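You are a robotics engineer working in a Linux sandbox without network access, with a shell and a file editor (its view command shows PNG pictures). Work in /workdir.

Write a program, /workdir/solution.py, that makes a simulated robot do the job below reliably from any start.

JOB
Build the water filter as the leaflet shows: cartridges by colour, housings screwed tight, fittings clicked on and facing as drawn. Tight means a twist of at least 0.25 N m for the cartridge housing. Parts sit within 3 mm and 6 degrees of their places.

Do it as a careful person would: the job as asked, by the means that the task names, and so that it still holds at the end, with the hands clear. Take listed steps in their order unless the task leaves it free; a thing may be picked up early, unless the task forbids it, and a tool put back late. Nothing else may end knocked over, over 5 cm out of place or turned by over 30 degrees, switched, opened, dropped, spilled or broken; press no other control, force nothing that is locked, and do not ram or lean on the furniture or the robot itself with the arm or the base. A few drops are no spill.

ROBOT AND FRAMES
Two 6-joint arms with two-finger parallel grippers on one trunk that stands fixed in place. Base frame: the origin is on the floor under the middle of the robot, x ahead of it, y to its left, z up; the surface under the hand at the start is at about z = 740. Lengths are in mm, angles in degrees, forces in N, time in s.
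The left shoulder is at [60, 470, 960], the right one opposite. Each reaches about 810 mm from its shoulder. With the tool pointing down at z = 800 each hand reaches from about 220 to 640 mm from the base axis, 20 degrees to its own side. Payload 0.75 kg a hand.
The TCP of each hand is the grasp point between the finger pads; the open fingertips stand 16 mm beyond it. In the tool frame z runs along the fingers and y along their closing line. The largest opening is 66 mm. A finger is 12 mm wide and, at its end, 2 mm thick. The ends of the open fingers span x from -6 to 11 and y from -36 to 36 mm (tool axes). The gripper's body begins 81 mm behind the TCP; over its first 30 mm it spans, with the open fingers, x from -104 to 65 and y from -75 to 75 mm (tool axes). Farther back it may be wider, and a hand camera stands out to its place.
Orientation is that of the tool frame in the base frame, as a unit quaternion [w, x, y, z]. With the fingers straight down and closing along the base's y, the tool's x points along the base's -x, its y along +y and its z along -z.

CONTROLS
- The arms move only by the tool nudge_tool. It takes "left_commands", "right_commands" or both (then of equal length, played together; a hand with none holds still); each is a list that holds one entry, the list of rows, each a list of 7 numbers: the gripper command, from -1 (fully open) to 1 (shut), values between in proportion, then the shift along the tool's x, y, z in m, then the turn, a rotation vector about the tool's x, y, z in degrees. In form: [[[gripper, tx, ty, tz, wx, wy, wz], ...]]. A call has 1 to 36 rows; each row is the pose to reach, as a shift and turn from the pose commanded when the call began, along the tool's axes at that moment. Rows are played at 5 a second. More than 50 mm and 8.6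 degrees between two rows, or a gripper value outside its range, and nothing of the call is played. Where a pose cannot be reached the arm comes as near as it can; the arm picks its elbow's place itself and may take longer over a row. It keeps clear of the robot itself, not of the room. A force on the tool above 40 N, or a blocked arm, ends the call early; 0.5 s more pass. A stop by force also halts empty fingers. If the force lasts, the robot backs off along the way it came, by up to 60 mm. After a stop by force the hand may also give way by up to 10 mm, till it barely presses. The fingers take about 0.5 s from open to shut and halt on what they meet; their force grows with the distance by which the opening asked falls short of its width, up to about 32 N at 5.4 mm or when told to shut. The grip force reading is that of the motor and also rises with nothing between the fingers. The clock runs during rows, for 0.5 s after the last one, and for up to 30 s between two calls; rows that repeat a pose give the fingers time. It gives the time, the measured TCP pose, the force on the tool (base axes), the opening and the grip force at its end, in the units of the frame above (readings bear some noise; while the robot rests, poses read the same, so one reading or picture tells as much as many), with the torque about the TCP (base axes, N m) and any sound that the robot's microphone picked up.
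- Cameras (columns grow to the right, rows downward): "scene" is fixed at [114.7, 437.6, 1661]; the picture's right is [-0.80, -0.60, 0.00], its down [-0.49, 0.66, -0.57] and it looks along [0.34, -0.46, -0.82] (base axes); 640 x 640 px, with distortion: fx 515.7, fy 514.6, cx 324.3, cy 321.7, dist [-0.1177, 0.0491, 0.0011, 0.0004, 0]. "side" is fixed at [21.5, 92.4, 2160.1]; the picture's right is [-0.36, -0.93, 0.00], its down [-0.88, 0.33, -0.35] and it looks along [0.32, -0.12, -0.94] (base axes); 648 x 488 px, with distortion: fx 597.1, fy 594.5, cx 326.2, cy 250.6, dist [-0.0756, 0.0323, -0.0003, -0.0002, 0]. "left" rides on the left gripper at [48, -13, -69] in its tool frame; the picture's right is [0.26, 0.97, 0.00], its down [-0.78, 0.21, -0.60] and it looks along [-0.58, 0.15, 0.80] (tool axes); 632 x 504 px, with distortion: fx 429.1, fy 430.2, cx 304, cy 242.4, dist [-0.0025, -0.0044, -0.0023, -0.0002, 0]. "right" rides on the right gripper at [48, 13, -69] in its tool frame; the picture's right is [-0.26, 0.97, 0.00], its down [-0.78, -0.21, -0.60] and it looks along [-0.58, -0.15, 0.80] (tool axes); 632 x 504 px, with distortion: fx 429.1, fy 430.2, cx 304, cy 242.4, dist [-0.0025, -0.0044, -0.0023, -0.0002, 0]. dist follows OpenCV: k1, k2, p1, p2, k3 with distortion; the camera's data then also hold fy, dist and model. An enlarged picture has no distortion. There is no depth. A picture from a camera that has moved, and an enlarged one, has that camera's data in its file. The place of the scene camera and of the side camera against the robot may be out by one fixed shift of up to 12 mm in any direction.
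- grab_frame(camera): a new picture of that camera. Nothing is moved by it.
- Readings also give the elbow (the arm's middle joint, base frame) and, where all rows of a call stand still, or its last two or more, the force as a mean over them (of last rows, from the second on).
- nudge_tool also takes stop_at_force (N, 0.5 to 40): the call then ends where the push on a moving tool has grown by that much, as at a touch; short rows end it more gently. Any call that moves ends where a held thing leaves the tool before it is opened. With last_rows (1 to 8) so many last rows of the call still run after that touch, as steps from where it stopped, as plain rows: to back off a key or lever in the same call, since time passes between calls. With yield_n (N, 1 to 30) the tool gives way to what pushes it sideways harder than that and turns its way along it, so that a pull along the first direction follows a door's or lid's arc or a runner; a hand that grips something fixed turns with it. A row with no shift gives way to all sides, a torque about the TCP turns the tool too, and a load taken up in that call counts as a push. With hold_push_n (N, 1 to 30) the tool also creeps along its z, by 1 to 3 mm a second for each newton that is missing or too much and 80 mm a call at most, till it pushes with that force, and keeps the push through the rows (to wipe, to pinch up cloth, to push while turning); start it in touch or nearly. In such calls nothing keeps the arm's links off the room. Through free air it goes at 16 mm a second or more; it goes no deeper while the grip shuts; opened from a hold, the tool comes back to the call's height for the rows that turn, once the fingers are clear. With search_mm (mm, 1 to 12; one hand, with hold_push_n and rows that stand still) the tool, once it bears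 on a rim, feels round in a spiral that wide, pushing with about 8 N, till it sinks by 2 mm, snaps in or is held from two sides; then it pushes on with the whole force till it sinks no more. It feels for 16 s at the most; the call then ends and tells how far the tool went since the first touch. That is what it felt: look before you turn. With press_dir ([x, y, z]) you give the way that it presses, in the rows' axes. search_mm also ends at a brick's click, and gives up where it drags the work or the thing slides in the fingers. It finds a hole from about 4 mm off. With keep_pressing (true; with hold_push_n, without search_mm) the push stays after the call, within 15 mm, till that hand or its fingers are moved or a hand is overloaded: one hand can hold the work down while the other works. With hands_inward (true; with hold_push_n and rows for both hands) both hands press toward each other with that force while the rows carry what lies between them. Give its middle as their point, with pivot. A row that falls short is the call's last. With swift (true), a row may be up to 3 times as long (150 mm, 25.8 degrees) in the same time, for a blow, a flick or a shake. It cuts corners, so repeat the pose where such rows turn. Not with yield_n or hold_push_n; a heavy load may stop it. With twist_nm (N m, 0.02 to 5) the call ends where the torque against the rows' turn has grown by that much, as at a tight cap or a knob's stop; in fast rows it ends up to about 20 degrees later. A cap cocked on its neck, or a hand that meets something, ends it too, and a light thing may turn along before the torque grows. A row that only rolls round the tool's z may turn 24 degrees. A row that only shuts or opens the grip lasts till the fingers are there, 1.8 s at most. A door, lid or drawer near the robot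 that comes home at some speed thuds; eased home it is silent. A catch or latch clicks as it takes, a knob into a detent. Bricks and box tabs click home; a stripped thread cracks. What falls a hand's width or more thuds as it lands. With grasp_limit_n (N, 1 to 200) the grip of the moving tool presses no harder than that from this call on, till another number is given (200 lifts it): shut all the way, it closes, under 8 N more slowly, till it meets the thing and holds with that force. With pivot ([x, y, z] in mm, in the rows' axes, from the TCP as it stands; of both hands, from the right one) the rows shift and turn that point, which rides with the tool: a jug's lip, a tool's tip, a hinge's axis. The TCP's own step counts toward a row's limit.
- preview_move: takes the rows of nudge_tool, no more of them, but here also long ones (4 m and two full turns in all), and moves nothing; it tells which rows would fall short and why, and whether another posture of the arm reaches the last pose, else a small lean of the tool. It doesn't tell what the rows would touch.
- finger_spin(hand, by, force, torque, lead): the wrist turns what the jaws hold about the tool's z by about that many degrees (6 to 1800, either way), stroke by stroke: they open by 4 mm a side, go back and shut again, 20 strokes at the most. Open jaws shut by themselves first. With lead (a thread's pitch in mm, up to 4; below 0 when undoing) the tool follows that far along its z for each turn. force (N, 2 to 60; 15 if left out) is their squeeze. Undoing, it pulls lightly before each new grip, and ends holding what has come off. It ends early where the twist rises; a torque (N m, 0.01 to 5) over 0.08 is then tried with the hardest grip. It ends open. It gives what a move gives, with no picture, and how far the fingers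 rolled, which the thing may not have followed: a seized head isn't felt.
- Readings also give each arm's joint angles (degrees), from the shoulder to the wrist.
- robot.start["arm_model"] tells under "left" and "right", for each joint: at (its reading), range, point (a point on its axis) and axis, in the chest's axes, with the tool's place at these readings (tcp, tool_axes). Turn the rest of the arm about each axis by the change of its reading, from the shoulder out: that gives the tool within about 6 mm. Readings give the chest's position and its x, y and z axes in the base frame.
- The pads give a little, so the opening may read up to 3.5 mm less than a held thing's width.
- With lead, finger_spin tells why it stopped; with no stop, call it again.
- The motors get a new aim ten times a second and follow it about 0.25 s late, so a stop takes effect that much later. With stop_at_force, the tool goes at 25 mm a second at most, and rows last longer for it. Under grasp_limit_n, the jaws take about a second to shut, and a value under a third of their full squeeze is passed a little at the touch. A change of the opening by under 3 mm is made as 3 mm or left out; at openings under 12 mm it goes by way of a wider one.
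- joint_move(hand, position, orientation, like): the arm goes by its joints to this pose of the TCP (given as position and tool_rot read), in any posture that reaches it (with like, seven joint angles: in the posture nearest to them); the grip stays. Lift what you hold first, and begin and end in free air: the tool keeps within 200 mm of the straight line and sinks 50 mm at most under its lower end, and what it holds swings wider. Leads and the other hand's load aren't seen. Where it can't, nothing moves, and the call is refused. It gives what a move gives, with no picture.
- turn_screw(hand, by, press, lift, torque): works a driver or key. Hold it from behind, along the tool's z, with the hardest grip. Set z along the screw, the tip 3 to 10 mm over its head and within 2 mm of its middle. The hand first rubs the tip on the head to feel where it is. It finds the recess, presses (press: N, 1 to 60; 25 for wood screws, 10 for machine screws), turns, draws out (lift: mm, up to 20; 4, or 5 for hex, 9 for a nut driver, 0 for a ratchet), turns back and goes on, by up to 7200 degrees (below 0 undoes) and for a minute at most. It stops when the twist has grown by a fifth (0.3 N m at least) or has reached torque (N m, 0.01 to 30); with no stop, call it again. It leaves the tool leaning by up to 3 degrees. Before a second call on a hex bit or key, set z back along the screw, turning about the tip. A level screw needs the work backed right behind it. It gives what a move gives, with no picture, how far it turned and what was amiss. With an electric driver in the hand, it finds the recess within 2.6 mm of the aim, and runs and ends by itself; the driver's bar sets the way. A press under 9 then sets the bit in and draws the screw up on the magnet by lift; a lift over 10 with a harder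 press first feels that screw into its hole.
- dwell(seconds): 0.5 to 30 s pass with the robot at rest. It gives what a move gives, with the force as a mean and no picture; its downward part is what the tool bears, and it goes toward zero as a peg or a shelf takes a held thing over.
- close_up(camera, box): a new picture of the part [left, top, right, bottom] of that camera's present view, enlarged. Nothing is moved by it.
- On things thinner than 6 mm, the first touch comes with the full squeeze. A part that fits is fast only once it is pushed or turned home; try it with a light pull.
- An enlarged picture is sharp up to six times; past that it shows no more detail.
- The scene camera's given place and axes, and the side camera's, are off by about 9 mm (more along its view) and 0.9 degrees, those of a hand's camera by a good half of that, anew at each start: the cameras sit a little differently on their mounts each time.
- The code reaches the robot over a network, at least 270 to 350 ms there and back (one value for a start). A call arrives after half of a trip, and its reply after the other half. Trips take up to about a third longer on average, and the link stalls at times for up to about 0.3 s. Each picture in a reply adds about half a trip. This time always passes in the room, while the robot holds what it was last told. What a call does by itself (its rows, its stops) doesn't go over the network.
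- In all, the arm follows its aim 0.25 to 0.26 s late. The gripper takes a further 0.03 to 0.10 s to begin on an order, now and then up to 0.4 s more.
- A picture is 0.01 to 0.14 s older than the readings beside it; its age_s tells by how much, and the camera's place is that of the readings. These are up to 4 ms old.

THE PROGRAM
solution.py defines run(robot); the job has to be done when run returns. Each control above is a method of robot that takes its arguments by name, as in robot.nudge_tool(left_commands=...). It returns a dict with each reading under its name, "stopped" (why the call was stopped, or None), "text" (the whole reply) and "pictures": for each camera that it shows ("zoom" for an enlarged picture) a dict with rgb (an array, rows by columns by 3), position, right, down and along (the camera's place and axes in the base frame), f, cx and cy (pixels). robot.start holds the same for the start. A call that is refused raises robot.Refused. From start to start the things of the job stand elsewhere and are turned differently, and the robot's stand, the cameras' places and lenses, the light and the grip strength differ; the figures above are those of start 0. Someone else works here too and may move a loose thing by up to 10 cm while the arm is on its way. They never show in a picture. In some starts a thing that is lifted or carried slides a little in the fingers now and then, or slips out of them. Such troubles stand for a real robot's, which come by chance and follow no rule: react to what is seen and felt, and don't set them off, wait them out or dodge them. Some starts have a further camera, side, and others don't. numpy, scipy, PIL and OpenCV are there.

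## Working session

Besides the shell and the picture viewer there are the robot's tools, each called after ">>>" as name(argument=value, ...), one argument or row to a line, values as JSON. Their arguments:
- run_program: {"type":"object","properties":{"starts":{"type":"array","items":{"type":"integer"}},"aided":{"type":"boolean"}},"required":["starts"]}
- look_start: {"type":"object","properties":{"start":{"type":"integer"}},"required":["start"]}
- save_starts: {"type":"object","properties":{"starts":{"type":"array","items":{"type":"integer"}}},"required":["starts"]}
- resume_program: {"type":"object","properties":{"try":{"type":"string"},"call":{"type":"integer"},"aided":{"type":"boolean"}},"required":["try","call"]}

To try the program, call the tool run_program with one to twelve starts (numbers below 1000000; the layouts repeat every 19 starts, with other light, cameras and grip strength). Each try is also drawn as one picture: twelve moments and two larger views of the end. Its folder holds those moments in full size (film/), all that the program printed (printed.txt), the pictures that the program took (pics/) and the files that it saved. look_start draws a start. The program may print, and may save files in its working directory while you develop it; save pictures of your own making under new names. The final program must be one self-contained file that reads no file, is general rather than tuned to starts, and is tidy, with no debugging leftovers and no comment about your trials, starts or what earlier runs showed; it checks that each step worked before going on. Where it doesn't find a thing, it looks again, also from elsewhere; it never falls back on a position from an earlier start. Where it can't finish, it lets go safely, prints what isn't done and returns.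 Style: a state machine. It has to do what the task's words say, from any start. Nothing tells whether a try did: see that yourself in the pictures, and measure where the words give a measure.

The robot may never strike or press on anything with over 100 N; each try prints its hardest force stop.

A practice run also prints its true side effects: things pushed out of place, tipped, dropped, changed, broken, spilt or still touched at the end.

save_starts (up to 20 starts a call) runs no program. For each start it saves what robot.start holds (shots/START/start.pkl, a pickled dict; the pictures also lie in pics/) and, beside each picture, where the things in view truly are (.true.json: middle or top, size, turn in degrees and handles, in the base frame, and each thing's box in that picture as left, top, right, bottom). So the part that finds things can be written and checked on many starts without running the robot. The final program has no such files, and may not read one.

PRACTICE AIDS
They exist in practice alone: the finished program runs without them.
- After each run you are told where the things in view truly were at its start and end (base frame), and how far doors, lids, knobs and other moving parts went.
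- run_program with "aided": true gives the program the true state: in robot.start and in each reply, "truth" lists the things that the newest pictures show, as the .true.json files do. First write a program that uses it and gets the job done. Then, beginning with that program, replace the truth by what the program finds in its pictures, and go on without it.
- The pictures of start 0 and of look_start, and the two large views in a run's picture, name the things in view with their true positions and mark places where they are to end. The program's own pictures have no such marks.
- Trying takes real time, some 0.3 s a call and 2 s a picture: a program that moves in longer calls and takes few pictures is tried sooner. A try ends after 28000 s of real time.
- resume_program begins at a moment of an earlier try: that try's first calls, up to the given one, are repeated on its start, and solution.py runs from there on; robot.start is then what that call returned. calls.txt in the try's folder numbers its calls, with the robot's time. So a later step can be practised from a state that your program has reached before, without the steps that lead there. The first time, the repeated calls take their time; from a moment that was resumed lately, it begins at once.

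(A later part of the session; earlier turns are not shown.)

```bash
cd /workdir; cat dev/t78.py; cat src/j_skills.py
```

```text
from lk import *
import json
arms,W,seats=ckpt('059_start117',1294); a=arms['left']
C=[PARKS[0],PARKS[2],PARKS[0]+[30,0,0,0,0,0],PARKS[0]+[60,0,0,0,0,0],np.array([0,-25,150,0,55,0.]),np.array([30,-25,150,0,55,0.]),np.array([0,-70,135,0,100,0.]),np.array([0,-50,150,0,80,0.])]
for c in C: T=forward('left',c); P=apply(T,hand_shape('left',66).cloud); print(c,[x.round() for x in chain('left',c)[1:3]],P.min(0).round(),P.max(0).round(),joint_margin(c),norm(apply(T,BULGES)-SHOULDER['left']).min().round())
work=np.array(list(product(range(300,701,40),np.arange(-600,201,40),[TABLE+100])))
for run in '050_start59 050_start62 052_start78 053_start84 053_start87 055_start104 056_start109 056_start110 059_start117 056_start114 054_start91'.split():
    d=json.load(open(f'/workdir/runs/{run}/pics/000_scene.json')); d['rgb']=np.zeros((64,64,3))+100; v=View(d)
    H=[v.hidden(work,a.screens(c),5) for c in C]; print(run,[int(h.sum()) for h in H])
    if '117' in run:
        for i in range(11): print('  '.join(''.join('#' if x else '.' for x in h.reshape(11,-1)[i]) for h in H[:6]))


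# ---------------------------------------------------------------- skills

PARKS = [np.array([turn, -50, 125, 0, 90, 0.0]) for turn in (0, -15, -30)]
SURVEY = np.array([[19, 21, 72, -46, 95, -109], [7, 24, 59, -23, 102, -57], [-2, 4, 84, -11, 113, -24],
                   [-14, 9, 81, 27, 89, 102], [11, 17, 74, 27, 57, 95], [19, -11, 113, 45, 53, 82],
                   [42, 20, 66, 24, 99, 53], [20, 6, 88, 27, 103, 10]], float)
HELD = np.array([1.5] * 3 + [2.0] * 3)
SWAYING = np.array([1.0] * 3 + [0.25] * 3)
SLIPPED = np.array([0.2] * 3 + [0.1] * 3)
SEATED = np.array([0.3] * 3 + [0.5, 0.5, 0.1])
FIXED = np.array([0.4, 0.4, 1, 8, 8, 4])
PECKS = np.vstack([np.zeros((4, 3)), round_z(0, 120, 240, 60, 180, 300) * 1.5])
PRESSING = (about(2, np.arange(0, 360, 15))[:, None] @ about(1, np.arange(120, 241, 10))).reshape(-1, 3, 3)
SQUEEZE = {"seal": 10.0}
PUSHES = {"plug": (5,), "faucet": (12, 17, 21) + (24,) * 9, **dict.fromkeys(("gauge", "elbow", "cap"), (12, 17, 21, 25))}
TIGHT = 0.38


def ascent(hand, q, level):
    """Joint readings on the way straight up to a level, the wrist kept as it is."""
    path = [q]
    while (rise := level - forward(hand, path[-1])[2, 3]) > 3 and len(path) < 20:
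        J = jacobian(hand, path[-1])[:3, :3]
        step = np.linalg.solve(J.T @ J + 0.01 * np.eye(3), J[2] * min(rise, 25))
        path.append(np.r_[np.clip(path[-1][:3] + step, *JOINT_RANGE[:3].T), q[3:]])
    return path


def rarity(slide):
    """How much better a fit has to be before such a slide in the fingers is believed; most go downward."""
    return 0.08 + 0.013 * norm(slide * [1, 1, 1 if slide[2] > 0 else 0.4, 1, 1, 1])


def tips_at(point):
    """Tool poses for pressing whose lowest edges are level with a point, on either side of it."""
    lowest = TIP - X * np.clip(PRESSING[:, 2, :1] * 20, -4.5, 4.5)
    return pose(point - np.einsum("nij,nj->ni", PRESSING, lowest), PRESSING)


class Worker:
    """What the robot does with one arm at a time, while the other is parked."""

    def __init__(self, robot):
        self.rig, self.world = Rig(robot), World()
        self.arms = list(self.rig.arms.values())
        self.load = self.hold = self.gripped = self.span = None
        self.scene_known = False

    # Getting about

    def use(self, arm):
        if arm is not self.arm:
            self.travel(self.park(self.arm))
            self.arm = arm

    def park(self, arm):
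        """The folded posture in which an arm hides least of the other's work from the scene camera."""
        side = np.sign(SHOULDER[arm.hand][1])
        work = np.array(list(product(range(300, 701, 40), side * np.arange(-600, 201, 40), [TABLE + 100])))
        return min(PARKS, key=lambda q: self.rig.scene.hidden(work, arm.screens(q), 15).sum())

    def travel(self, goal):
        """Goes to joint readings: up, across at the lowest level that is clear, and down. While a thing is
        lost, it may stand anywhere."""
        arm, hand = self.arm, self.arm.hand
        if joint_margin(goal) < -4:
            raise Mishap("a pose is out of reach")
        cloud = hand_cloud(hand, round(arm.width))[0]
        if self.load:
            cloud = np.vstack([cloud, apply(inverse(self.hold), self.load.shape.cloud)])
        terrain, routes = Terrain(self.world), []
        for level in TABLE + np.arange(165 if self.world.missing() and not self.load else 40, 400, 25):
            up, down = ascent(hand, arm.q, level), ascent(hand, goal, level)
            across = np.linspace(up[-1], down[-1], int(stride(hand, up[-1], down[-1], 15)) + 2)
            gap = min(terrain.gap(apply(arm.tool_at(across), cloud), 3).min(), forearm_gap(hand, across, terrain).min())
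            routes.append((gap - 0.01 * level, up[1:] + down[::-1]))
            if gap > 25:
                break
        arm.follow(max(routes, key=lambda route: route[0])[1])

    def look_from(self, postures):
        views = []
        for q in postures:
            self.travel(q)
            if self.arm.width < 50:
                self.arm.jaws(OPEN)
            views.append(self.arm.look())
        return views

    def look_round(self, point, count):
        """Pictures of a place from as different sides as the arm can get to."""
        arm, terrain = self.arm, Terrain(self.world)
        q = viewpoints(arm, point, [250, 320], [10, 25, 40, 52])
        tools = arm.tool_at(q)
        q = q[(tools[:, 2, 3] > TABLE + 165) & (tools[:, 0, 3] < 600) & (q[:, 2] < 138) & (q[:, 4] > 20)
              & (abs(q[:, 3]) < 100) & (abs(q[:, 5]) < 130)]
        gap = terrain.gap(apply(arm.tool_at(q), hand_shape(arm.hand, OPEN).cloud[::5]), 3).min(1, initial=99)
        q = q[(gap > 25) & (forearm_gap(arm.hand, q, terrain) > 25)]
        chosen, tour = [], [arm.q]
        for _ in range(min(count, len(q))):
            apart = np.min([norm((q - other) * [2, 2, 1.5, 1, 1, 0.6]) for other in chosen or tour], 0)
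            chosen.append(q[apart.argmax() if chosen else apart.argmin()])
        while chosen:
            tour.append(chosen.pop(np.argmin([abs(other - tour[-1]).max() for other in chosen])))
        return self.look_from(tour[1:])

    # Looking closely

    def view_load(self):
        """A picture of the load. The faucet's thin, mirroring tube is better seen from afar, unless the arm hides it."""
        if self.load.kind == "faucet" and self.scene_known:
            view = self.rig.overlook(apply(self.load_pose, Z * 50), 120)
            outline = Outline(view, self.load.shape, self.load_pose, self.world.others())
            if len(outline) > 0.3 * outline.whole:
                return view
        return self.arm.look()

    def observe(self, thing, expected):
        """The pose of a loose thing that should rest before the hand's camera. How a fitting on a pin is
        turned is known better than this one view could tell, and only a good fit is believed far off."""
        views, others, kind = [self.arm.look()], self.world.others(thing), thing.kind
        if kind in FACING and expected[2, 2] > 0.9 and (thing.travel or kind == "faucet"):
            fit = fit_pose(views, thing.shape, expected, np.r_[PINNED[:5], 3], others, pivot=Z * 7)
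        elif credit(kind, fit := judge(views, kind, expected, others)) < 0.7:
            near = judge(views, kind, expected, others, 25, range(-30, 31, 6))
            fit = near if near.quality > fit.quality + 0.08 else fit
            fit = fit if kind == "faucet" else rocked(views, kind, fit, others)
            floor = np.r_[apply(expected, thing.shape.centre)[:2], thing.shape.bottom(expected)]
            strayed = fit.quality < 0.75 and norm(difference(expected, fit.pose, thing.shape.centre)[:3]) > 11
            if strayed or resting_near(views, kind, floor, others).quality > credit(kind, fit) + 0.18:
                fit = Fit(None)
        thing.pose = fit.pose if fit.quality > 0.42 else None
        if thing.pose is None:
            raise Mishap(f"the {kind} is not where it was")
        return fit.pose

    def observe_on_pin(self, thing, host, local):
        """Finds from several sides how a fitting stands on a pin of its host."""
        world = self.world
        views = self.look_round(thing.centre, 4)
        (world.locate_base if host is world.base else world.locate_stand)(views)
        fit = Fit(None) if host.pose is None else facing(views, thing.shape, host.pose @ local, world.others(thing))
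        thing.pose = fit.pose if fit.quality > 0.55 else None
        if thing.pose is None:
            raise Mishap(f"the {thing.kind} is not on its pin")

    def regard_load(self, view):
        """Finds how the load sits in the fingers: as it was gripped, unless it has clearly slid or turned."""
        kind, shape, tool, others = self.load.kind, self.load.shape, self.arm.tool, self.world.others()
        grip, anchor = apply(self.gripped, TIP / 2), tool @ inverse(self.gripped)
        fit = fit_pose([view], shape, self.load_pose, SWAYING if view.far else HELD, others, anchor=anchor, pivot=grip)
        if view.far:
            starts = [moved(anchor, np.r_[view.pose[:3, :2] @ shift, turn], apply(anchor, grip))
                      for shift in ((0, 0), (3, 0), (-3, 0), (0, 3), (0, -3))
                      for turn in (0 * Z, *np.eye(3) * 6, *np.eye(3) * -6)]
            fit = max([fit, *(fit_pose([view], shape, T, SWAYING, others, anchor=anchor, pivot=grip) for T in starts)],
                      key=lambda fit: fit.quality - 0.012 * norm(difference(anchor, fit.pose, grip)))
        if fit.quality < (0.8 if kind in FACING else 0.7) and fit.seen > 0.2:
            starts = [shifted(self.load_pose, -Z * drop) for drop in (8, 13, 18)]
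            if view.far and fit.quality < 0.52:
                starts += [moved(self.load_pose, np.r_[-Z * drop, tool[:3, 1] * tilt + Z * turn], apply(anchor, grip))
                           for drop, tilt, turn in product(range(0, 36, 5), (-12, -6, 0, 6, 12), (-8, 0, 8))]
            if not view.far and (kind != "faucet" or fit.quality < 0.4):
                starts += [tool @ moved(np.eye(4), np.array([x, 0, z, 0, turn, 0.0]), TIP / 2) @ inverse(self.hold)
                           for x, z, turn in product((-5, 0, 5), (-4, 0, 4), (-15, 0, 15))]
                starts += [self.load_pose @ pose(R=about(2, turn)) for turn in (-10, -5, 5, 10) if kind in FACING]
            slid = max((fit_pose([view], shape, T, SLIPPED, others, pivot=grip) for T in starts),
                       key=lambda other: other.quality - rarity(difference(fit.pose, other.pose, grip)))
            least = 0.6 if kind == "faucet" else 0.45
            if slid.quality > max(fit.quality + rarity(difference(fit.pose, slid.pose, grip)), least):
                fit, self.gripped = slid, inverse(slid.pose) @ tool
        if fit.quality > 0.4:
            self.hold = inverse(fit.pose) @ tool
        elif fit.seen > 0.4:
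            raise Mishap(f"the {kind} is not seen in the fingers")
        if norm(difference(anchor, self.load_pose, grip)[:3]) > 11 and self.arm.width < self.span - 1:
            raise Mishap(f"the {kind} is slipping from the fingers")

    def regard_host(self, view, host):
        """The pose, as this view has it, of the base or of the faucet's stand."""
        others = self.world.others(host) + ([(self.load.shape, self.load_pose)] if self.load else [])
        fit = fit_pose([view], host.shape, host.pose, FIXED, others, reach=5)
        if fit.quality < 0.55 and fit.seen < 0.15:
            return host.pose
        if fit.quality < 0.55:
            starts = search([view], host.shape, host.pose, 25, range(-6, 7, 2), others)
            pushed = best(fit_pose([view], host.shape, T, FIXED / 4, others) for _, T in starts)
            fit = pushed if pushed.quality > fit.quality + 0.15 else fit
        if fit.quality < 0.35:
            host.pose = None if host.kind == "stand" else host.pose
            raise Mishap(f"the {host.kind} is not where it was")
        shift = norm(apply(fit.pose, host.shape.cloud) - apply(host.pose, host.shape.cloud)).max()
        if host is self.world.base and shift > 2.5:
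            self.world.move_base(fit.pose)
        elif host.kind == "stand" and shift > 4:
            host.pose = levelled(fit.pose, TABLE)
        return fit.pose

    def inspect(self, views, thing, wanted, released):
        """The fit of a part that has been let go, and whether it sits as wanted. From above, a seal that has
        wedged halfway down its boss looks nearly right."""
        others = self.world.others(thing)
        sure, lead = (0.95, 0.04) if thing.kind == "seal" else (0.75, 0.15)
        fit = fit_pose(views, thing.shape, wanted, SEATED, others)
        if fit.quality < sure:
            askew = [moved(wanted, np.r_[0, 0, 7, tilt * 15], wanted[:3, 3]) for tilt in round_z(*range(0, 360, 45))]
            other = best(fit_pose(views, thing.shape, T, SLIPPED / 4, others) for T in (released, *askew))
            fit = other if other.quality > fit.quality + lead else fit
        miss = difference(wanted, fit.pose)[:3]
        if thing.kind == "housing":
            miss[2] -= np.clip(miss[2], 0, 6)
        return fit, fit.quality > 0.45 and norm(miss) < 2.4 and angle(wanted[:3, 2], fit.pose[:3, 2]) < 5

    def line_up(self, host, local):
        """Looks at the load and at its host; returns the pose that the load is to get."""
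        view = self.view_load()
        self.regard_load(view)
        return self.regard_host(view, host) @ local

    # Handling

    @property
    def load_pose(self):
        return self.arm.tool @ inverse(self.hold)

    @property
    def over_table(self):
        """Whether the load hangs just over the bare table."""
        points = apply(self.load_pose, self.load.shape.cloud)
        return points[:, 2].min() - TABLE < min(32, Terrain(self.world).gap(points, 0).min() + 1)

    def height_over(self, target):
        return self.load_pose[2, 3] - target[2, 3]

    def bring(self, target, shift, within=(1.5, 2)):
        self.arm.settle(shifted(target, shift) @ self.hold, inverse(self.hold)[:3, 3], within)

    def lower(self, target, height, force=0.0):
        self.arm.glide(shifted(target, Z * height) @ self.hold, free=False, push=-Z * force)

    def grip(self, thing, transfer):
        """Takes hold of a thing, unless it rests so differently that the move has to be planned anew."""
        self.use(transfer.arm)
        arm = self.arm
        arm.jaws(transfer.opening)
        self.travel(arm.joints(transfer.source @ transfer.hold @ pose(-Z * BACK)))
        source = self.observe(thing, transfer.source)
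        change = difference(transfer.source, source, thing.shape.centre)
        if norm(change[:3]) > 7 or norm(change[3:]) > 9:
            return False
        tool, thing.pose = source @ transfer.hold, None
        arm.settle(tool @ pose(-Z * BACK / 2), within=(2.5, 4), way=tool[:3, 2])
        arm.settle(tool, within=(1.6, 1.2), way=tool[:3, 2])
        arm.jaws(0, SQUEEZE.get(thing.kind, 200.0), 6)
        if not -4.5 < arm.width - transfer.width < 3:
            self.let_go(transfer.opening)
            raise Mishap(f"the fingers missed the {thing.kind}")
        offset = inverse(transfer.hold) @ inverse(source) @ arm.tool
        self.hold = self.gripped = transfer.hold @ pose(-Y * offset[1, 3]) @ offset
        self.load, self.span = thing, arm.width
        return True

    def lift(self):
        """Draws the load straight off what it rests on; returns how far it has slid in the fingers."""
        arm, source, grip = self.arm, self.load_pose, apply(self.hold, TIP / 2)
        before = inverse(self.hold)
        if self.load.travel and source[2, 2] > 0.99:
            arm.glide(levelled(source, source[2, 3] + 2) @ self.hold, free=False)
        arm.glide(shifted(arm.tool, Z * (self.load.travel + 25)))
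        self.load.travel = 0.0
        self.regard_load(self.view_load())
        return norm(difference(before, inverse(self.hold), grip)[:3])

    def let_go(self, opening):
        arm = self.arm
        if self.load:
            self.load.pose, self.load = self.load_pose, None
        arm.jaws(opening, rows=4)
        arm.glide(arm.tool @ pose(-Z * BACK))

    def back_off(self):
        """Lets go of whatever is between the fingers; a load that hangs in the air is lowered first."""
        arm = self.arm
        if self.load:
            drop = Terrain(self.world).gap(apply(self.load_pose, self.load.shape.cloud), 0).min()
            arm.glide(shifted(arm.tool, -Z * max(drop - 3, 0)), free=False)
        if self.load or arm.tool[2, 3] < TABLE + 160:
            lost = self.load
            self.let_go(min(arm.width + 12, OPEN))
            if lost:
                lost.pose = None

    def carry(self, transfer):
        """Brings the load over its place; returns the pose chosen there."""
        terrain = Terrain(self.world, transfer.places.host)
        places = Places([transfer.poses], transfer.places.travel)
        holds = np.array([self.hold, transfer.hold])
        actual, planned = places.costs(self.arm, holds, np.full(2, transfer.opening), terrain)[0].T
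        tools = transfer.poses @ self.hold
        cost = np.minimum(actual, planned + 2 + posture_cost(self.arm, tools)
                          + posture_cost(self.arm, shifted(tools, Z * (places.travel + 25))))
        if cost.min() == np.inf:
            raise Mishap(f"the {self.load.kind} sits badly in the fingers")
        target = transfer.poses[cost.argmin()]
        self.travel(self.arm.joints(shifted(target, Z * (places.travel + 25)) @ self.hold))
        return target

    def set_down(self, target):
        """Lowers the load onto the table; by touch, if it is not clear how it sits in the fingers."""
        try:
            self.regard_load(self.view_load())
            self.bring(target, Z * 6, (3, 3))
            self.lower(target, -3)
        except Mishap:
            self.arm.relax()
            self.sink(target)
        self.arm.relax()

    def sink(self, target):
        """Lowers the load bit by bit till it rests on something; returns its height over the target."""
        height = self.height_over(target)
        while height > -2 and self.height_over(target) < height + 3.2:
            height = max(height - 5.5, -2)
            self.lower(target, height)
        return self.height_over(target)

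    def insert(self, host, local, travel, entry):
        """Lowers the load onto or into its host; it is clear of it at travel, and fits closely below entry."""
        target = self.line_up(host, local)
        for height in sorted({travel, entry}, reverse=True):
            self.bring(target, Z * (height + 6))
            target = self.line_up(host, local)
        rests = []
        for count, peck in enumerate(PECKS):
            self.bring(target, peck + Z * (entry + 3.5), (1.8, 1.8))
            if self.sink(shifted(target, peck)) > entry - 3 and count % 3 == 2:
                self.arm.seek()
                if self.height_over(target) < entry - 3:
                    self.sink(target)
            error = np.clip(np.median(rests or [0]) - entry, 0, 2.5)
            rests.append(self.height_over(target))
            if rests[-1] - error < min(0.55 * entry, entry if count > 1 or self.load.kind in CLICKING else 4):
                return target
            if self.load.kind == "faucet":
                felt = shifted(self.load_pose, Z * np.clip(entry + 0.5 - self.height_over(target), -3, 3))
                self.hold = inverse(felt) @ self.arm.tool
            self.arm.glide(shifted(target, Z * (entry + 7)) @ self.hold)
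            self.gripped = self.hold
            target = self.line_up(host, local)
        raise Mishap(f"the {self.load.kind} does not go on")

    def push_home(self, target, forces):
        """Pushes with one force after the other till the load clicks; the fingers may slide down on it."""
        target = pose(np.r_[self.load_pose[:2, 3], target[2, 3]], target[:3, :3])
        for force in forces:
            if not self.rig.clicked:
                self.lower(target, min(self.height_over(target) - 1, -3), force)

    def poise_seal(self, local):
        """Holds the seal level over its boss, the inner fingertip just clear of the boss's top."""
        base = self.world.base
        self.bring(self.line_up(base, local), Z * 16)
        target = self.line_up(base, local)
        lowest = fingers_shape(6).bottom(target @ self.hold)
        self.arm.settle(shifted(target, Z * (TABLE + DECK + 15.6 - lowest)) @ self.hold, inverse(self.hold)[:3, 3],
                        (0.8, 1.8), tries=8)

    def hover(self, thing, tools, opening, cost):
        """Takes a hand to just over the best of these poses for working on a thing; returns that pose."""
        base = self.world.base
        terrain = Terrain(self.world, None if thing is base else thing)
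        cost = np.array([cost + tool_cost(arm, tools, opening, 28, terrain) + 0.5 * (arm is not self.arm)
                         for arm in self.arms])
        if cost.min() == np.inf:
            raise Mishap(f"no arm can get at the {thing.kind}")
        hand, index = np.unravel_index(cost.argmin(), cost.shape)
        self.use(self.arms[hand])
        arm, local = self.arm, inverse(base.pose) @ tools[index]
        arm.jaws(opening)
        self.travel(arm.joints(shifted(tools[index], Z * 28)))
        arm.settle(shifted(tools[index], Z * 14), within=(3, 4))
        tool = self.regard_host(arm.look(), base) @ local
        arm.settle(shifted(tool, Z * 4), within=(0.9, 3), tries=6)
        return tool

    def draw_base(self):
        """Takes the base by its middle pin and pulls; the soft arm trails far behind its aim in that."""
        base = self.world.base
        start = self.hover(base, tips_at(apply(base.pose, Z * (DECK + 18))), 30, 0)
        self.arm.settle(start)
        self.arm.jaws(0, rows=5)
        for lead in range(10, 130, 6):
            if norm(difference(start, self.arm.tool)[:2]) < 38:
                self.arm.glide(shifted(start, -X * lead), free=False)
        self.arm.relax()
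        self.world.move_base(shifted(base.pose, difference(start, self.arm.tool, TIP)[:3]))
        self.let_go(30)

    def centre_seal(self, seal, local):
        """Pushes the low side of a seal that is perched on its boss against that, with one of the open fingers."""
        middle = apply(self.world.base.pose, local[:3, 3])
        offset = (seal.pose[:3, 3] - middle) * [1, 1, 0]
        out = unit(offset)
        tool = self.hover(seal, tips_at(middle + offset - 2 * out + Z * 2.5), OPEN, 8 - 8 * (PRESSING[:, :, 1] @ out) ** 2)
        self.arm.settle(tool, within=(1.5, 1.2))
        self.arm.settle(shifted(tool, -offset - 4.5 * out), within=(1.2, 1.5), way=-out, tries=2)
        self.arm.glide(shifted(self.arm.tool, 3 * out), free=False)
        self.arm.glide(self.arm.tool @ pose(-Z * BACK))

    def press_seal(self, seal, local, force):
        """Comes down with a finger on each side of the boss, one over the high side of a seal that has
        wedged on it, and presses the seal onto the deck."""
        R, high = PRESSING, unit(seal.pose[:3, 2] * [-1, -1, 0])
        along = R[:, :, 1] @ high
        middle = apply(self.world.base.pose, local[:3, 3]) + 5 * high - 6.7 * along[:, None] * R[:, :, 1]
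        tool = self.hover(seal, pose(middle + Z * 22 - R @ TIP, R), 48, 4 * (1 - along ** 2))
        self.arm.glide(shifted(tool, -Z * 16), free=False)
        self.arm.glide(shifted(self.arm.tool, -Z * 3), free=False, push=-Z * force)
        self.arm.glide(self.arm.tool @ pose(-Z * BACK))

    def press_top(self, thing, local):
        """Presses on the top of a fitting with the shut fingers, harder and harder, till it clicks."""
        top = apply(self.world.base.pose @ local, Z * (thing.shape.cloud[:, 2].max() + 1))
        tool = self.hover(thing, tips_at(top), 0, 0)
        self.arm.glide(shifted(tool, -Z * 2), free=False)
        for force in PUSHES[thing.kind]:
            if not self.rig.clicked:
                self.arm.glide(shifted(self.arm.tool, -Z * 2), free=False, push=-Z * force)
        self.arm.relax()
        self.arm.glide(shifted(self.arm.tool, Z * 25))

    def best_stroke(self, housing):
        """The arm and the tool poses of a long and easy clockwise stroke on a housing's cap."""
        holds = grasps("housing")[0] @ pose(X * TIP[0])
        holds = holds[(holds[:, 2, 3] > 90) & (holds[:, 2, 2] < -0.6)]
        poses = equivalents("housing", housing.pose)[::-1]
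        terrain, options = Terrain(self.world, housing), []
        for arm, count in product(self.arms, (19, 13, 10, 7, 5)):
            windows = (np.arange(len(poses))[:, None] + np.arange(count)) % len(poses)
            cost = Places([poses]).costs(arm, holds, np.full(len(holds), OPEN), terrain)[0][windows].max(1)
            q = arm.joints(poses[:, None] @ holds)[windows]
            cost[~(abs(np.diff(q, axis=1)).max((1, 3)) < 25)] = np.inf
            start, hold = np.unravel_index(cost.argmin(), cost.shape)
            options.append((cost.min() + 25 / count + 0.5 * (arm is not self.arm), arm, poses[windows[start]] @ holds[hold]))
        cost, arm, tools = min(options, key=lambda option: option[0])
        if cost == np.inf:
            raise Mishap("no arm can turn the housing")
        return arm, inverse(housing.pose) @ tools

    def screw(self, housing):
        """Turns a housing stroke by stroke; returns the twist at which it has come tight, or 0."""
        arm, stroke = self.best_stroke(housing)
        self.use(arm)
        arm.jaws(OPEN)
        self.travel(arm.joints(housing.pose @ stroke[0] @ pose(-Z * BACK)))
        place = shifted(self.regard_host(arm.look(), self.world.base) @ housing.seat.local, Z * 3)
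        arm.settle(place @ stroke[0] @ pose(-Z * BACK / 2), within=(1.5, 3))
        twists, tight = [], 0.0
        for turned_so_far in range(0, 1200, 10 * len(stroke) - 10):
            arm.settle(place @ stroke[0], within=(1.2, 2))
            arm.jaws(0, rows=5)
            if abs(arm.width - 55) > 4:
                raise Mishap("the fingers missed the housing")
            place = self.centred(place)
            tools = place @ stroke
            done, tight = self.turn(tools, 3 if turned_so_far < 450 else 1, twists)
            arm.relax()
            place = self.centred(place)
            arm.jaws(OPEN)
            if tight:
                break
            arm.follow(arm.joints(place @ stroke[done::-1]))
        arm.glide(arm.tool @ pose(-Z * BACK))
        return tight

    def centred(self, place):
        """A place moved to midway between the shut fingers."""
        tool = self.arm.tool
        across = unit(tool[:3, 1] * [1, 1, 0])
        return shifted(place, across * np.clip((tool[:3, 3] - place[:3, 3]) @ across, -3, 3))

    def turn(self, tools, pace, twists):
        """One stroke, so many poses at a time, under a light push. The twist is measured against that
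        of the free thread; returns the last pose reached, and the twist if it is that of a tight one."""
        path = [moved(a, difference(a, b) * share, a[:3, 3]) for a, b in zip(tools, tools[1:]) for share in (0.5, 1)]
        for first in range(0, len(path), 2 * pace):
            self.arm.follow(self.arm.joints(np.array(path[first:first + 2 * pace])), push=-Z * 3)
            twists.append(self.arm.torque[2])
            over = np.array(twists[-3:]) - min(np.median(twists), 0.2)
            if over[-1] > TIGHT or (len(over) == 3 and over.min() > 0.75 * TIGHT):
                return first // 2, over.max()
        return len(tools) - 1, 0.0
```

```bash
cd /workdir; cat src/k_job.py; cat src/f_arm.py
```

```text
# ---------------------------------------------------------------- the job

class Seat:
    """Where a kind of thing belongs on the base. It is let go so far above that; from there, it is clear
    of its host at travel and fits it closely below entry."""

    def __init__(self, step, kind, place, height, travel, above=0.0, entry=None):
        self.step, self.kind, self.travel, self.above = step, kind, travel, above
        self.entry = travel if entry is None else entry
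        self.local = pose([*place, height])
        self.thing, self.turn = None, 0.0

    def pose(self, base):
        return base @ self.local

    def goal(self, base):
        return Places([equivalents(self.kind, shifted(self.pose(base), Z * self.above))], self.travel)


def leaflet(base):
    """The seats in the order of the leaflet's steps; within a step, the farthest first."""
    stations = [(x, 0) for x in STATIONS.values()]
    seats = [*(Seat(2, "seal", place, DECK, 0, 19) for place in stations),
             *(Seat(3, name, (x, 0), DECK + 14.6, 16.2) for name, x in STATIONS.items()),
             *(Seat(4, "plug", place, DECK + 89.6, 9.8) for place in stations),
             *(Seat(5, "housing", place, DECK + 4.5, 101, 4, 6.1) for place in stations),
             Seat(6, "strainer", INLET, DECK + 1.5, 13.3),
             Seat(7, "gauge", GAUGE_PIN, DECK, 15.8), Seat(7, "elbow", INLET, DECK, 23.4),
             Seat(8, "collar", CAP_PIN, DECK, 23.8), Seat(8, "collar", TAP_PIN, DECK, 23.8),
             Seat(9, "cap", CAP_PIN, DECK + 9, 14.8), Seat(9, "faucet", TAP_PIN, DECK + 9, 14.8)]
    return sorted(seats, key=lambda seat: (seat.step, -norm(seat.pose(base)[:3, 3] - list(SHOULDER.values())).min()))


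TALL = {*STATIONS, "plug", "housing", "gauge", "faucet"}
LOOKOUTS = ((330, 130), (330, 430), (580, 500), (620, 200))
PATIENCE = 10


class Job:
    """The state machine: each state is a method that returns the next one."""

    def __init__(self, robot):
        self.worker = Worker(robot)
        self.world = self.worker.world
        self.seats = []
        self.seat = self.goal = self.thing = self.transfer = self.target = None
        self.last_place, self.sought = None, set()
        self.mishaps = self.searches = self.presses = self.moves_made = 0

    def run(self):
        state = self.survey
        while state:
            try:
                state = state()
            except (Mishap, ValueError, LookupError) as mishap:
                print(f"Setback: {mishap}.")
                self.mishaps += 1
                state = self.recover if self.mishaps < PATIENCE + 3 else None
        self.report()

    def report(self):
        undone = [f"step {seat.step}: {seat.kind}" for seat in self.seats if not seat.thing or abs(seat.turn) > 6]
        if not self.seats:
            print("Not done: the base was not found, so nothing is built.")
        else:
            print("Not done: " + ", ".join(undone) + "." if undone else "The water filter is built.")

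    # Finding things

    def survey(self):
        """Finds the base, learns the errors of the arms from it, and finds all other things."""
        worker, world = self.worker, self.world
        for arm in worker.arms:
            arm.follow([worker.park(arm)])
        views = []
        for arm in worker.arms:
            worker.use(arm)
            views += worker.look_from(SURVEY)
        world.base.pose = spot_base(views)
        if world.base.pose is None:
            raise Mishap("the base is not seen")
        for arm in worker.arms[::-1]:
            worker.use(arm)
            place = world.base.pose[:3, 3]
            views += worker.look_round(place + unit(SHOULDER[arm.hand] - place) * [50, 50, 0] + Z * DECK, 8)
        base, _ = calibrate(worker.rig.arms, views, world.base.pose)
        world.move_base(base)
        world.find(views)
        worker.travel(worker.park(worker.arm))
        worker.scene_known = calibrate_scene(worker.rig, world.base.pose, world.others(world.base))
        self.seats = leaflet(world.base.pose)
        here, nearer = ([(world.base.shape, shifted(world.base.pose, -X * shift))] for shift in (0, 30))
        return self.make_room if any(self.hindrance(thing, here, nearer) > 4 for thing in world.loose()) else self.choose

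    def make_room(self):
        """Draws the bare base a little nearer, to get at a thing that lies close behind it."""
        self.worker.draw_base()
        return self.locate

    def search(self):
        """Looks for what is missing round the place of the last work; the next time, over the whole table."""
        worker, world = self.worker, self.world
        views = worker.look_round(self.last_place, 4) if self.last_place is not None else []
        self.searches += 1 if views else 2
        if self.searches > 1:
            for arm in sorted(worker.arms, key=lambda arm: arm is not worker.arm):
                worker.use(arm)
                for x, y in LOOKOUTS:
                    views += worker.look_round(np.array([x, y * np.sign(SHOULDER[arm.hand][1]), TABLE]), 3)
                views += worker.look_from(SURVEY if self.searches > 2 else [])
        world.review(views)
        for thing in world.missing() & set(world.of(self.seat.kind)):
            place = self.seat.pose(world.base.pose)
            if thing.kind in FACING:
                fit = facing(views, thing.shape, place, world.others())
            else:
                fit, _ = worker.inspect(views, thing, place, place)
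            if fit.quality > 0.65 and fit.seen > (1 if thing.kind in FACING else 0.2):
                self.thing, thing.pose, thing.travel = thing, fit.pose, self.seat.travel
                return self.check
            if thing.kind == "plug":
                fit = resting_near(views, "plug", place[:3, 3] + Z * self.seat.travel, world.others())
                thing.pose = fit.pose if fit.quality > 0.7 and not world.overlaps(thing.shape, fit.pose) else None
        world.find(views, False, 0.72)
        world.find(views, True, 0.48 if self.searches > 1 else 0.62)
        self.sought &= world.missing()
        if self.searches > 1:
            self.sought = world.missing()
            if any(thing.kind == self.seat.kind for thing in self.sought):
                raise Mishap(f"the {self.seat.kind} is not found")
        return self.choose

    def locate(self):
        """Looks at the base again after something that may have pushed it."""
        self.world.locate_base(self.worker.look_round(self.world.base.centre, 2))
        return self.choose

    # Choosing the next move

    @property
    def waiting(self):
        return [seat for seat in self.seats if not seat.thing]

    def choose(self):
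        """Takes the next seat of the leaflet and plans the next move for it."""
        world, self.worker.rig.clicked = self.world, False
        self.moves_made += 1
        if not self.waiting or self.mishaps >= PATIENCE or self.moves_made > 4 * PATIENCE:
            return self.finish
        self.seat = self.waiting[0]
        self.goal = self.seat.goal(world.base.pose)
        for thing in world.of("housing"):
            if thing.seat is self.seat:
                self.thing = thing
                return self.tighten
        things = [thing for thing in world.of(self.seat.kind) if not thing.seat]
        if self.sought & set(things) and (options := self.uncoverings()):
            self.sought, self.searches = set(), 0
            return self.begin(options)
        if world.missing() - (self.sought - set(things)):
            return self.search
        begun = [thing for thing in things if self.off_seat(thing) < 35]
        if begun and self.pressable(begun[0]):
            self.thing = begun[0]
            return self.press
        things = begun or things
        bare = [thing for thing in things if not world.covers(thing)]
        options = self.rescues() or self.moves(bare) or self.clearings(things) or self.moves(things)
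        if not options and begun and self.seat.kind == "seal":
            self.thing, self.presses = begun[0], 1
            return self.press
        if not options:
            things[0].pose = None
            raise Mishap(f"there is no way to move the {self.seat.kind}")
        return self.begin(options)

    def off_seat(self, thing):
        return norm(thing.pose[:2, 3] - self.seat.pose(self.world.base.pose)[:2, 3])

    def pressable(self, thing):
        """Whether this is a seal that has caught on its boss, and may yet be pressed down round it."""
        return thing.kind == "seal" and thing.pose is not None and self.off_seat(thing) < 11.5 and self.presses < 5

    def begin(self, options):
        self.thing, self.transfer = min(options, key=lambda option: option[1].cost)
        return self.pick

    def moves(self, things):
        arms, world = self.worker.arms, self.world
        plans = [(thing, plan(arms, world, thing, self.goal, Terrain(world, thing))) for thing in things]
        return [(thing, transfer) for thing, transfer in plans if transfer]

    def mounted(self, count):
        """The shapes and poses of the next so many parts in their seats."""
        return [(SHAPES[seat.kind], seat.pose(self.world.base.pose)) for seat in self.waiting[:count]]

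    def turns(self, thing):
        return [turn for turn, seat in enumerate(self.waiting) if seat.kind == thing.kind]

    def hindrance(self, thing, more, instead):
        """How much harder a thing behind the base is to grip beside some shapes than beside others."""
        world, costs = self.world, []
        if thing.centre[0] < world.base.pose[0, 3]:
            return 0.0
        for shapes in (more, instead):
            terrain = Terrain(world, world.base, *world.loose(), more=shapes)
            costs.append(min(pick_cost(self.worker.arms, thing, terrain).min(), 99))
        return costs[0] - costs[1]

    def put_aside(self, thing, away_from=None):
        """The move, if any, that brings a thing to where it can wait for its turn."""
        world, turn = self.world, self.turns(thing)[0]
        goal, ahead = self.waiting[turn].goal(world.base.pose), Terrain(world, thing, more=self.mounted(turn))
        transfer = plan(self.worker.arms, world, thing, goal, Terrain(world, thing), ahead, away_from)
        return [(thing, transfer)] if transfer else []

    def rescues(self):
        """The move of a thing that the parts before it would shut off."""
        world = self.world
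        base = [(world.base.shape, world.base.pose)]
        for thing in world.loose() if self.seat.kind in TALL else []:
            if self.hindrance(thing, base + self.mounted(self.turns(thing)[-1]), base) > 1.5:
                if options := self.put_aside((world.covers(thing) or [thing])[0]):
                    return options
        return []

    def uncoverings(self):
        """The move of the lying faucet, under which a thing that is not found may be."""
        faucet = self.world.of("faucet")[0]
        return self.put_aside(faucet, faucet.centre) if faucet in self.world.loose() and faucet.pose[2, 2] < 0.9 else []

    def clearings(self, things):
        """The move of a loose thing that is in the way of those wanted."""
        world = self.world
        for thing in things:
            near = sorted(world.loose(thing), key=lambda other: norm(other.centre - thing.centre))[:3]
            for other in world.covers(thing) or near:
                if plan(self.worker.arms, world, thing, self.goal, Terrain(world, thing, other)):
                    if options := self.put_aside(other, thing.centre):
                        return options
        return []

    # Moving a thing

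    @property
    def clicked(self):
        return self.worker.rig.clicked and self.seat and self.thing.kind == self.seat.kind in CLICKING

    def on_its_pin(self, T, turn=30):
        """Whether a fitting at this pose only needs the push, after a turn of so much at the most."""
        miss = difference(self.seat.pose(self.world.base.pose), T)
        near = norm(miss[:3]) < 7 and norm(miss[3:5]) < 20 and abs(miss[5]) < turn
        return near and self.thing.kind == self.seat.kind in FACING

    def pick(self):
        worker = self.worker
        self.last_place, self.target = self.thing.centre, None
        if not worker.grip(self.thing, self.transfer):
            return self.choose
        if self.transfer.places is self.goal and self.on_its_pin(worker.load_pose) and self.presses < 3:
            return self.push
        if worker.lift() > 9 and worker.over_table and self.mishaps < 3:
            raise Mishap(f"the {self.thing.kind} has slid in the fingers")
        return self.carry

    def carry(self):
        self.target = self.worker.carry(self.transfer)
        self.last_place = self.target[:3, 3]
        return self.mount if self.transfer.places is self.goal else self.set_down

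    def set_down(self):
        worker, places = self.worker, self.transfer.places
        if places.host:
            worker.insert(places.host, inverse(places.host.pose) @ self.target, places.travel, places.travel)
            worker.arm.relax()
        else:
            worker.set_down(self.target)
        worker.let_go(self.transfer.opening)
        self.thing.travel = places.travel
        if places.host:
            worker.observe_on_pin(self.thing, places.host, ON_STAND)
        else:
            worker.observe(self.thing, self.thing.shape.lowered(self.target, TABLE))
        return self.choose

    def mount(self):
        """Puts a part in its place. A fitting that has to face one way is not pushed home yet."""
        worker, seat, base = self.worker, self.seat, self.world.base
        local = inverse(base.pose) @ self.target
        self.presses = 0
        if seat.kind == "seal":
            worker.poise_seal(local)
            return self.release
        target = worker.insert(base, local, seat.travel, seat.entry)
        if seat.kind not in FACING:
            worker.push_home(target, PUSHES.get(seat.kind, ()))
        return self.release

    def push(self):
        """Turns a fitting on its pin till it faces as drawn, and pushes it home."""
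        worker, seat, base = self.worker, self.seat, self.world.base
        self.presses += 1
        self.target = seat.pose(base.pose)
        for _ in range(4):
            target = worker.line_up(base, seat.local)
            if norm(difference(target, worker.load_pose)[3:]) < 1.2:
                break
            worker.lower(target, worker.height_over(target))
        worker.push_home(target, PUSHES[seat.kind])
        return self.release

    def release(self):
        """Lets go of a part in its place; over a cartridge so widely that the fingers can't catch on that."""
        if self.seat.kind != "seal":
            self.worker.arm.relax()
        self.worker.let_go(50 if self.seat.kind == "plug" else self.transfer.opening)
        if self.clicked:
            return self.accept
        if self.seat.kind != "housing":
            return self.check
< truncated lines 323-336 >
...     self.presses += 1
        if self.thing.kind != "seal":
            self.worker.press_top(self.thing, self.seat.local)
        elif self.off_seat(self.thing) > 1.7 and (self.presses % 2 or self.off_seat(self.thing) > 3.5):
            self.worker.centre_seal(self.thing, self.seat.local)
        else:
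            self.worker.press_seal(self.thing, self.seat.local, 7 + 3 * self.presses)
        return self.accept if self.clicked else self.check

    def check(self):
        """Looks whether the part sits in its place; in doubt, from other sides too."""
        worker, world, thing, seat = self.worker, self.world, self.thing, self.seat
        thing.travel = seat.travel
        if thing.kind in FACING:
            worker.observe_on_pin(thing, world.base, seat.local)
            if self.on_its_pin(thing.pose, 2.5) and thing.kind != "faucet" and self.presses < 3:
                return self.press
            if self.presses or not self.on_its_pin(thing.pose):
                raise Mishap(f"the {thing.kind} has not clicked on")
            return self.choose
        released, thing.pose = thing.pose, seat.pose(world.base.pose)
        view = worker.arm.look()
        fit, sits = worker.inspect([view], thing, seat.pose(worker.regard_host(view, world.base)), released)
        if not sits and (fit.quality < 0.85 or thing.kind != "seal"):
            views = worker.look_round(thing.centre, 3)
            world.locate_base(views)
            fit, sits = worker.inspect(views, thing, seat.pose(world.base.pose), released)
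        if sits and thing.kind == "housing":
            thing.seat = seat
            return self.tighten
        if sits and thing.kind not in CLICKING:
            return self.accept
        thing.pose = fit.pose if fit.quality > 0.45 else None
        if sits and self.presses < 4 or self.pressable(thing):
            return self.press
        raise Mishap(f"the {thing.kind} does not sit right")

    def accept(self):
        self.thing.seat, self.seat.thing = self.seat, self.thing
        self.thing.pose = self.seat.pose(self.world.base.pose)
        self.mishaps = self.searches = self.presses = self.moves_made = 0
        self.world.snags.clear()
        if self.seat.kind in FACING:
            return self.confirm
        return self.locate if self.seat.kind in ("cap", "housing") else self.choose

    def confirm(self):
        """Measures how a fitting faces that has clicked on; it can't be turned any more."""
        world, thing, seat = self.world, self.thing, self.seat
        views = self.worker.look_round(thing.centre, 4)
        world.locate_base(views)
        seat.turn = difference(thing.pose, facing(views, thing.shape, thing.pose, world.others(thing)).pose)[5]
        print(f"The {thing.kind} has clicked on, {abs(seat.turn):.1f} degrees off its line.")
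        return self.choose

    # Ending a move that went wrong, and the job

    def recover(self):
        """Frees the hand; a load that it still has is put down on the table, if it can be, where it is."""
        worker, transfer = self.worker, self.transfer
        self.world.snags.append(worker.arm.tool)
        worker.arm.relax()
        if worker.load and worker.arm.width < 0.6 * transfer.width:
            self.last_place, worker.load = np.r_[worker.load_pose[:2, 3], TABLE], None
        if worker.load and self.clicked:
            return self.release
        if worker.load and self.mishaps <= PATIENCE and not worker.over_table:
            if self.target is not None:
                rise = transfer.places.travel + 25 - worker.height_over(self.target)
                worker.arm.glide(shifted(worker.arm.tool, Z * np.clip(rise, 0, 125)))
            self.target = None
            if option := refuge(worker.arm, self.world, worker.load, worker.hold, transfer.width, transfer.opening):
                self.transfer = option
                return self.carry
        worker.back_off()
        if self.clicked and not self.seat.thing:
            return self.accept
        return self.locate if self.seats else self.survey if self.mishaps < 3 else self.finish

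    def finish(self):
        self.worker.travel(PARKS[0])


def run(robot):
    Job(robot).run()


# ---------------------------------------------------------------- the arms

ERROR_SPREAD = np.array([2.0] * 6 + [4.0] * 3 + [0.5] * 3 + [4.0] * 3 + [0.3] * 3)
JOINT_STIFFNESS = np.array([43, 265, 227, 78, 37, 10.4])
RUN_UP = np.array([0.2, 0.6, 0.7, 0.4, 0.5, 0.4])
TOUCH = 10.0


class Mishap(Exception):
    """Something did not go as planned."""


def slack(hand, q):
    """Middle and half width of the band in which each joint rests beside its aim."""
    T, elbow, wrist, axes = chain(hand, q)
    reach = (np.array([elbow, wrist, T[:3, 3]]) - SHOULDER[hand])[:, :2] @ unit((wrist - SHOULDER[hand])[:2])
    shoulder = max(reach @ [1.1e-3, 1.55e-3, 1.0e-3], 0.4)
    forearm = (reach - reach[0]) @ [0, 1.55e-3, 1.0e-3]
    roll, pitch = axes[3:5] @ np.cross(Z, T[:3, 2])
    middle = np.array([0, 0.15 + 0.93 * shoulder, 0.36 * forearm, 0.44 * roll, 0.06 + 0.24 * pitch, 0])
    return middle, np.array([0.15, 0.3 + 0.61 * shoulder, 0.45, 0.12, 0.2, 0.13])


def stride(hand, a, b, pace):
    """How many rows a move of the joints takes, at so many mm to the row."""
    T = forward(hand, np.linspace(a, b, 9))
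    steps = difference(T[:-1], T[1:]) * 8
    return max(norm(steps[:, :3]).max() / pace, norm(steps[:, 3:]).max() / 7.5, abs(b - a).max() / 9)


class Arm:
    """One arm: its readings, the errors of these readings, and moves that allow for its friction."""

    def __init__(self, rig, hand):
        self.rig, self.hand = rig, hand
        self.errors = np.zeros(18)
        self.grip = -1.0
        self.read(rig.robot.start)
        self.aim, self.doubt = self.q, 1.0
        view = View(rig.robot.start["pictures"][hand])
        self.mount, self.wood = inverse(forward(hand, self.q)) @ view.pose, view.wood

    def read(self, reply):
        """Takes the joint angles, sharpened by the finer reading of the pose."""
        w, x, y, z = reply[self.hand + "_tool_rot"]
        T = pose(reply[self.hand + "_position"], Rotation.from_quat([x, y, z, w]).as_matrix())
        q = np.delete(np.array(reply[self.hand + "_joint angles"], float), 2)
        weight = np.array([20, 20, 20, 12, 12, 12.0])
        J = jacobian(self.hand, q) * weight[:, None]
        miss = difference(forward(self.hand, q), T) * weight
        self.q = q + np.linalg.solve(J.T @ J + 900 * np.eye(6), J.T @ miss)
        self.width = reply[self.hand + "_grip_width"]
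        self.force = np.array(reply[self.hand + "_contact_force"])
        self.torque = np.array(reply[self.hand + "_ft_torque"])

    def stand(self, errors):
        return moved(np.eye(4), errors[12:], SHOULDER[self.hand])

    def tool_at(self, q, errors=None):
        errors = self.errors if errors is None else errors
        return self.stand(errors) @ forward(self.hand, q + errors[:6])

    def lens(self, errors=None):
        """The pose of the hand's camera in the tool frame."""
        return moved(self.mount, (self.errors if errors is None else errors)[6:12], self.mount[:3, 3])

    def camera_at(self, q):
        return self.tool_at(q) @ self.lens()

    def joints(self, T):
        """The joint readings at which the tool truly has these poses."""
        return joints_for(self.hand, inverse(self.stand(self.errors)) @ T) - self.errors[:6]

    def nearest(self, T, q):
        """The joint readings for a tool pose; beyond the arm's range, those near q that bring the fingertips there."""
        exact = self.joints(T)
        if ((exact > JOINT_LIMITS[:, 0]) & (exact < JOINT_LIMITS[:, 1])).all():
            return exact
        return least_squares(lambda q: difference(self.tool_at(q), T, TIP) * [1, 1, 1, 0.4, 0.4, 0.4],
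                             np.clip(q, *JOINT_RANGE.T), bounds=JOINT_LIMITS.T, max_nfev=30).x

    @property
    def tool(self):
        return self.tool_at(self.q)

    def screens(self, q):
        """The hand and the links at these readings, as things that may hide others."""
        joints = [SHOULDER[self.hand], *chain(self.hand, q)[1:3]]
        links = [Cylinder(pose(a, align(Z, unit(b - a))), 40, -20, norm(b - a) + 20) for a, b in zip(joints, joints[1:])]
        return [(hand_shape(self.hand, round(self.width)), self.tool_at(q)), (Shape(solids=links).finish(), np.eye(4))]

    def look(self):
        """A picture from the hand's camera."""
        view = View(self.rig.call("grab_frame", camera=self.hand)["pictures"][self.hand], self.wood)
        view.arm, view.q, view.pose = self, self.q, self.camera_at(self.q)
        view.screens = [(fingers_shape(round(self.width)), self.tool)]
        return view

    def send(self, aims, **options):
        """Plays joint aims as rows; a stop on the way is a mishap."""
        for first in range(0, len(aims), 36):
            part = np.array(aims[first:first + 36])
            steps = inverse(forward(self.hand, self.aim)) @ forward(self.hand, part)
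            rows = np.c_[np.full(len(part), self.grip), steps[:, :3, 3] / 1000, rot_vector(steps)]
            reply = self.rig.call("nudge_tool", **{self.hand + "_commands": [rows.tolist()]}, **options)
            self.aim = part[-1]
            if reply["stopped"] or "out of reach" in reply["text"]:
                self.aim, self.doubt = self.q - slack(self.hand, self.q)[0], 8.0
                raise Mishap(reply["stopped"] or "the arm fell short")

    def follow(self, path, pace=35.0, push=None, free=True, **options):
        """Goes through joint readings, each aim set past the friction; push is a force on top of that."""
        if not (joint_margin(np.array(path)) > -4).all():
            raise Mishap("a pose is out of reach")
        middle, half = slack(self.hand, self.q)
        side = np.clip((self.aim + middle - self.q) / half, -1, 1)
        aims, last = [self.aim], self.q

        def head_for(q):
            middle, half = slack(self.hand, q)
            aim = q - middle + half * side
            if push is not None:
                aim += push @ jacobian(self.hand, q)[:3] / 1000 / np.radians(np.radians(JOINT_STIFFNESS))
            count = max(stride(self.hand, aims[-1], aim, 42 if push is None else 14), stride(self.hand, last, q, pace))
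            aims.extend(np.linspace(aims[-1], aim, int(count) + 2)[1:])

        for index, q in enumerate(path):
            moving = abs(q - last) > 0.05
            side = np.where(moving, np.sign(q - last), side)
            if index == 0:
                head_for(last)
            head_for(q)
            last = q
        self.doubt += 0.08 + min(abs(last - self.q).max() / 40, 1)
        self.send(aims[1:] + aims[-1:], **options)
        if free and push is None:
            middle, half = slack(self.hand, self.q)
            found = (self.aim + middle - self.q) / half
            self.doubt /= 1 + self.doubt
            self.aim = self.aim + self.doubt * half * (np.where(moving, side, np.clip(found, -1, 1)) - found)

    def line(self, T, step=8.0):
        """Joint readings along the straight way to a tool pose."""
        start, path = self.tool, [self.q]
        way = difference(start, T)
        for share in np.linspace(0, 1, int(max(norm(way[:3]) / step, norm(way[3:]) / 5)) + 2)[1:]:
            path.append(self.nearest(moved(start, way * share, start[:3, 3]), path[-1]))
        return path[1:]

    def glide(self, T, step=8.0, **options):
        self.follow(self.line(T, step), **options)

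    def settle(self, T, point=TIP, within=(0.9, 1.5), way=-Z, tries=4):
        """Brings a point of the tool within (level, height) of a pose. Each try takes the same run-up,
        so that every joint ends on a known side of its friction."""
        goal = self.nearest(T, self.q)
        run_up = self.nearest(shifted(T, -5 * way), goal) - goal
        run_up = np.where(run_up < 0, -1, 1) * np.maximum(abs(run_up), RUN_UP)
        for count in range(tries + 4):
            miss = difference(self.tool, T, point)
            if norm(miss[:2]) < within[0] and abs(miss[2]) < within[1] and norm(miss[3:]) < 0.9:
                return
            if count >= tries and norm(miss[:3]) < 3.5:
                return
            self.follow([*self.line(self.tool_at(goal + run_up)), goal])
            if count and self.force[2] > TOUCH:
                break
        if norm(difference(self.tool, T, point)[:3]) > 6:
            raise Mishap("the hand is held up")

    def relax(self):
        """Takes the aim back to where friction alone holds the joints."""
        middle, half = slack(self.hand, self.q)
        aim = self.q - middle + np.clip(self.aim + middle - self.q, -half, half) / 2
        self.send(np.linspace(self.aim, aim, int(stride(self.hand, self.aim, aim, 42)) + 2)[1:])

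    def seek(self):
        """Lets the robot feel round for a hole under the load. Only a stop tells where that leaves the aim,
        so a seek in vain is followed by a light touch."""
        down = -forward(self.hand, self.aim)[2, :3]
        with suppress(Mishap):
            self.send([self.aim] * 6, hold_push_n=6, search_mm=4, press_dir=down.tolist())
            self.send([joints_for(self.hand, shifted(forward(self.hand, self.aim), -Z * depth)) for depth in (3, 6, 9)],
                      stop_at_force=0.5)
            self.aim, self.doubt = self.q, 8.0

    def jaws(self, width, limit=200.0, rows=3):
        self.grip = float(np.clip(1 - 2 * width / OPEN, -1, 1))
        self.send([self.aim] * rows, grasp_limit_n=limit)


class Rig:
    """The robot, with both arms kept up to date by every reply."""

    def __init__(self, robot):
        self.robot, self.clicked = robot, False
        self.arms = {hand: Arm(self, hand) for hand in HANDS}
        self.scene = View(robot.start["pictures"]["scene"])

    def call(self, control, **arguments):
        try:
            reply = getattr(self.robot, control)(**arguments)
        except self.robot.Refused as refusal:
            raise Mishap(f"a call was refused: {refusal}") from refusal
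        self.clicked |= bool(re.search("heard.*(snap|click)", reply["text"]))
        for arm in self.arms.values():
            if arm.hand + "_position" in reply:
                arm.read(reply)
        return reply

    def overlook(self, point, radius):
        """An enlarged picture from the scene camera of what lies round a point."""
        scene = self.scene
        half = scene.size * np.clip(radius * scene.scale(point) / scene.size.min(), 1 / 12, 0.45)
        middle = np.clip(scene.pixels(point), half, scene.size - half)
        box = np.r_[middle - half, middle + half].round().astype(int).tolist()
        view = View(self.call("close_up", camera="scene", box=box)["pictures"]["zoom"], scene.wood)
        view.pose, view.far = scene.pose, True
        view.screens = [screen for arm in self.arms.values() for screen in arm.screens(arm.q)]
        return view
```

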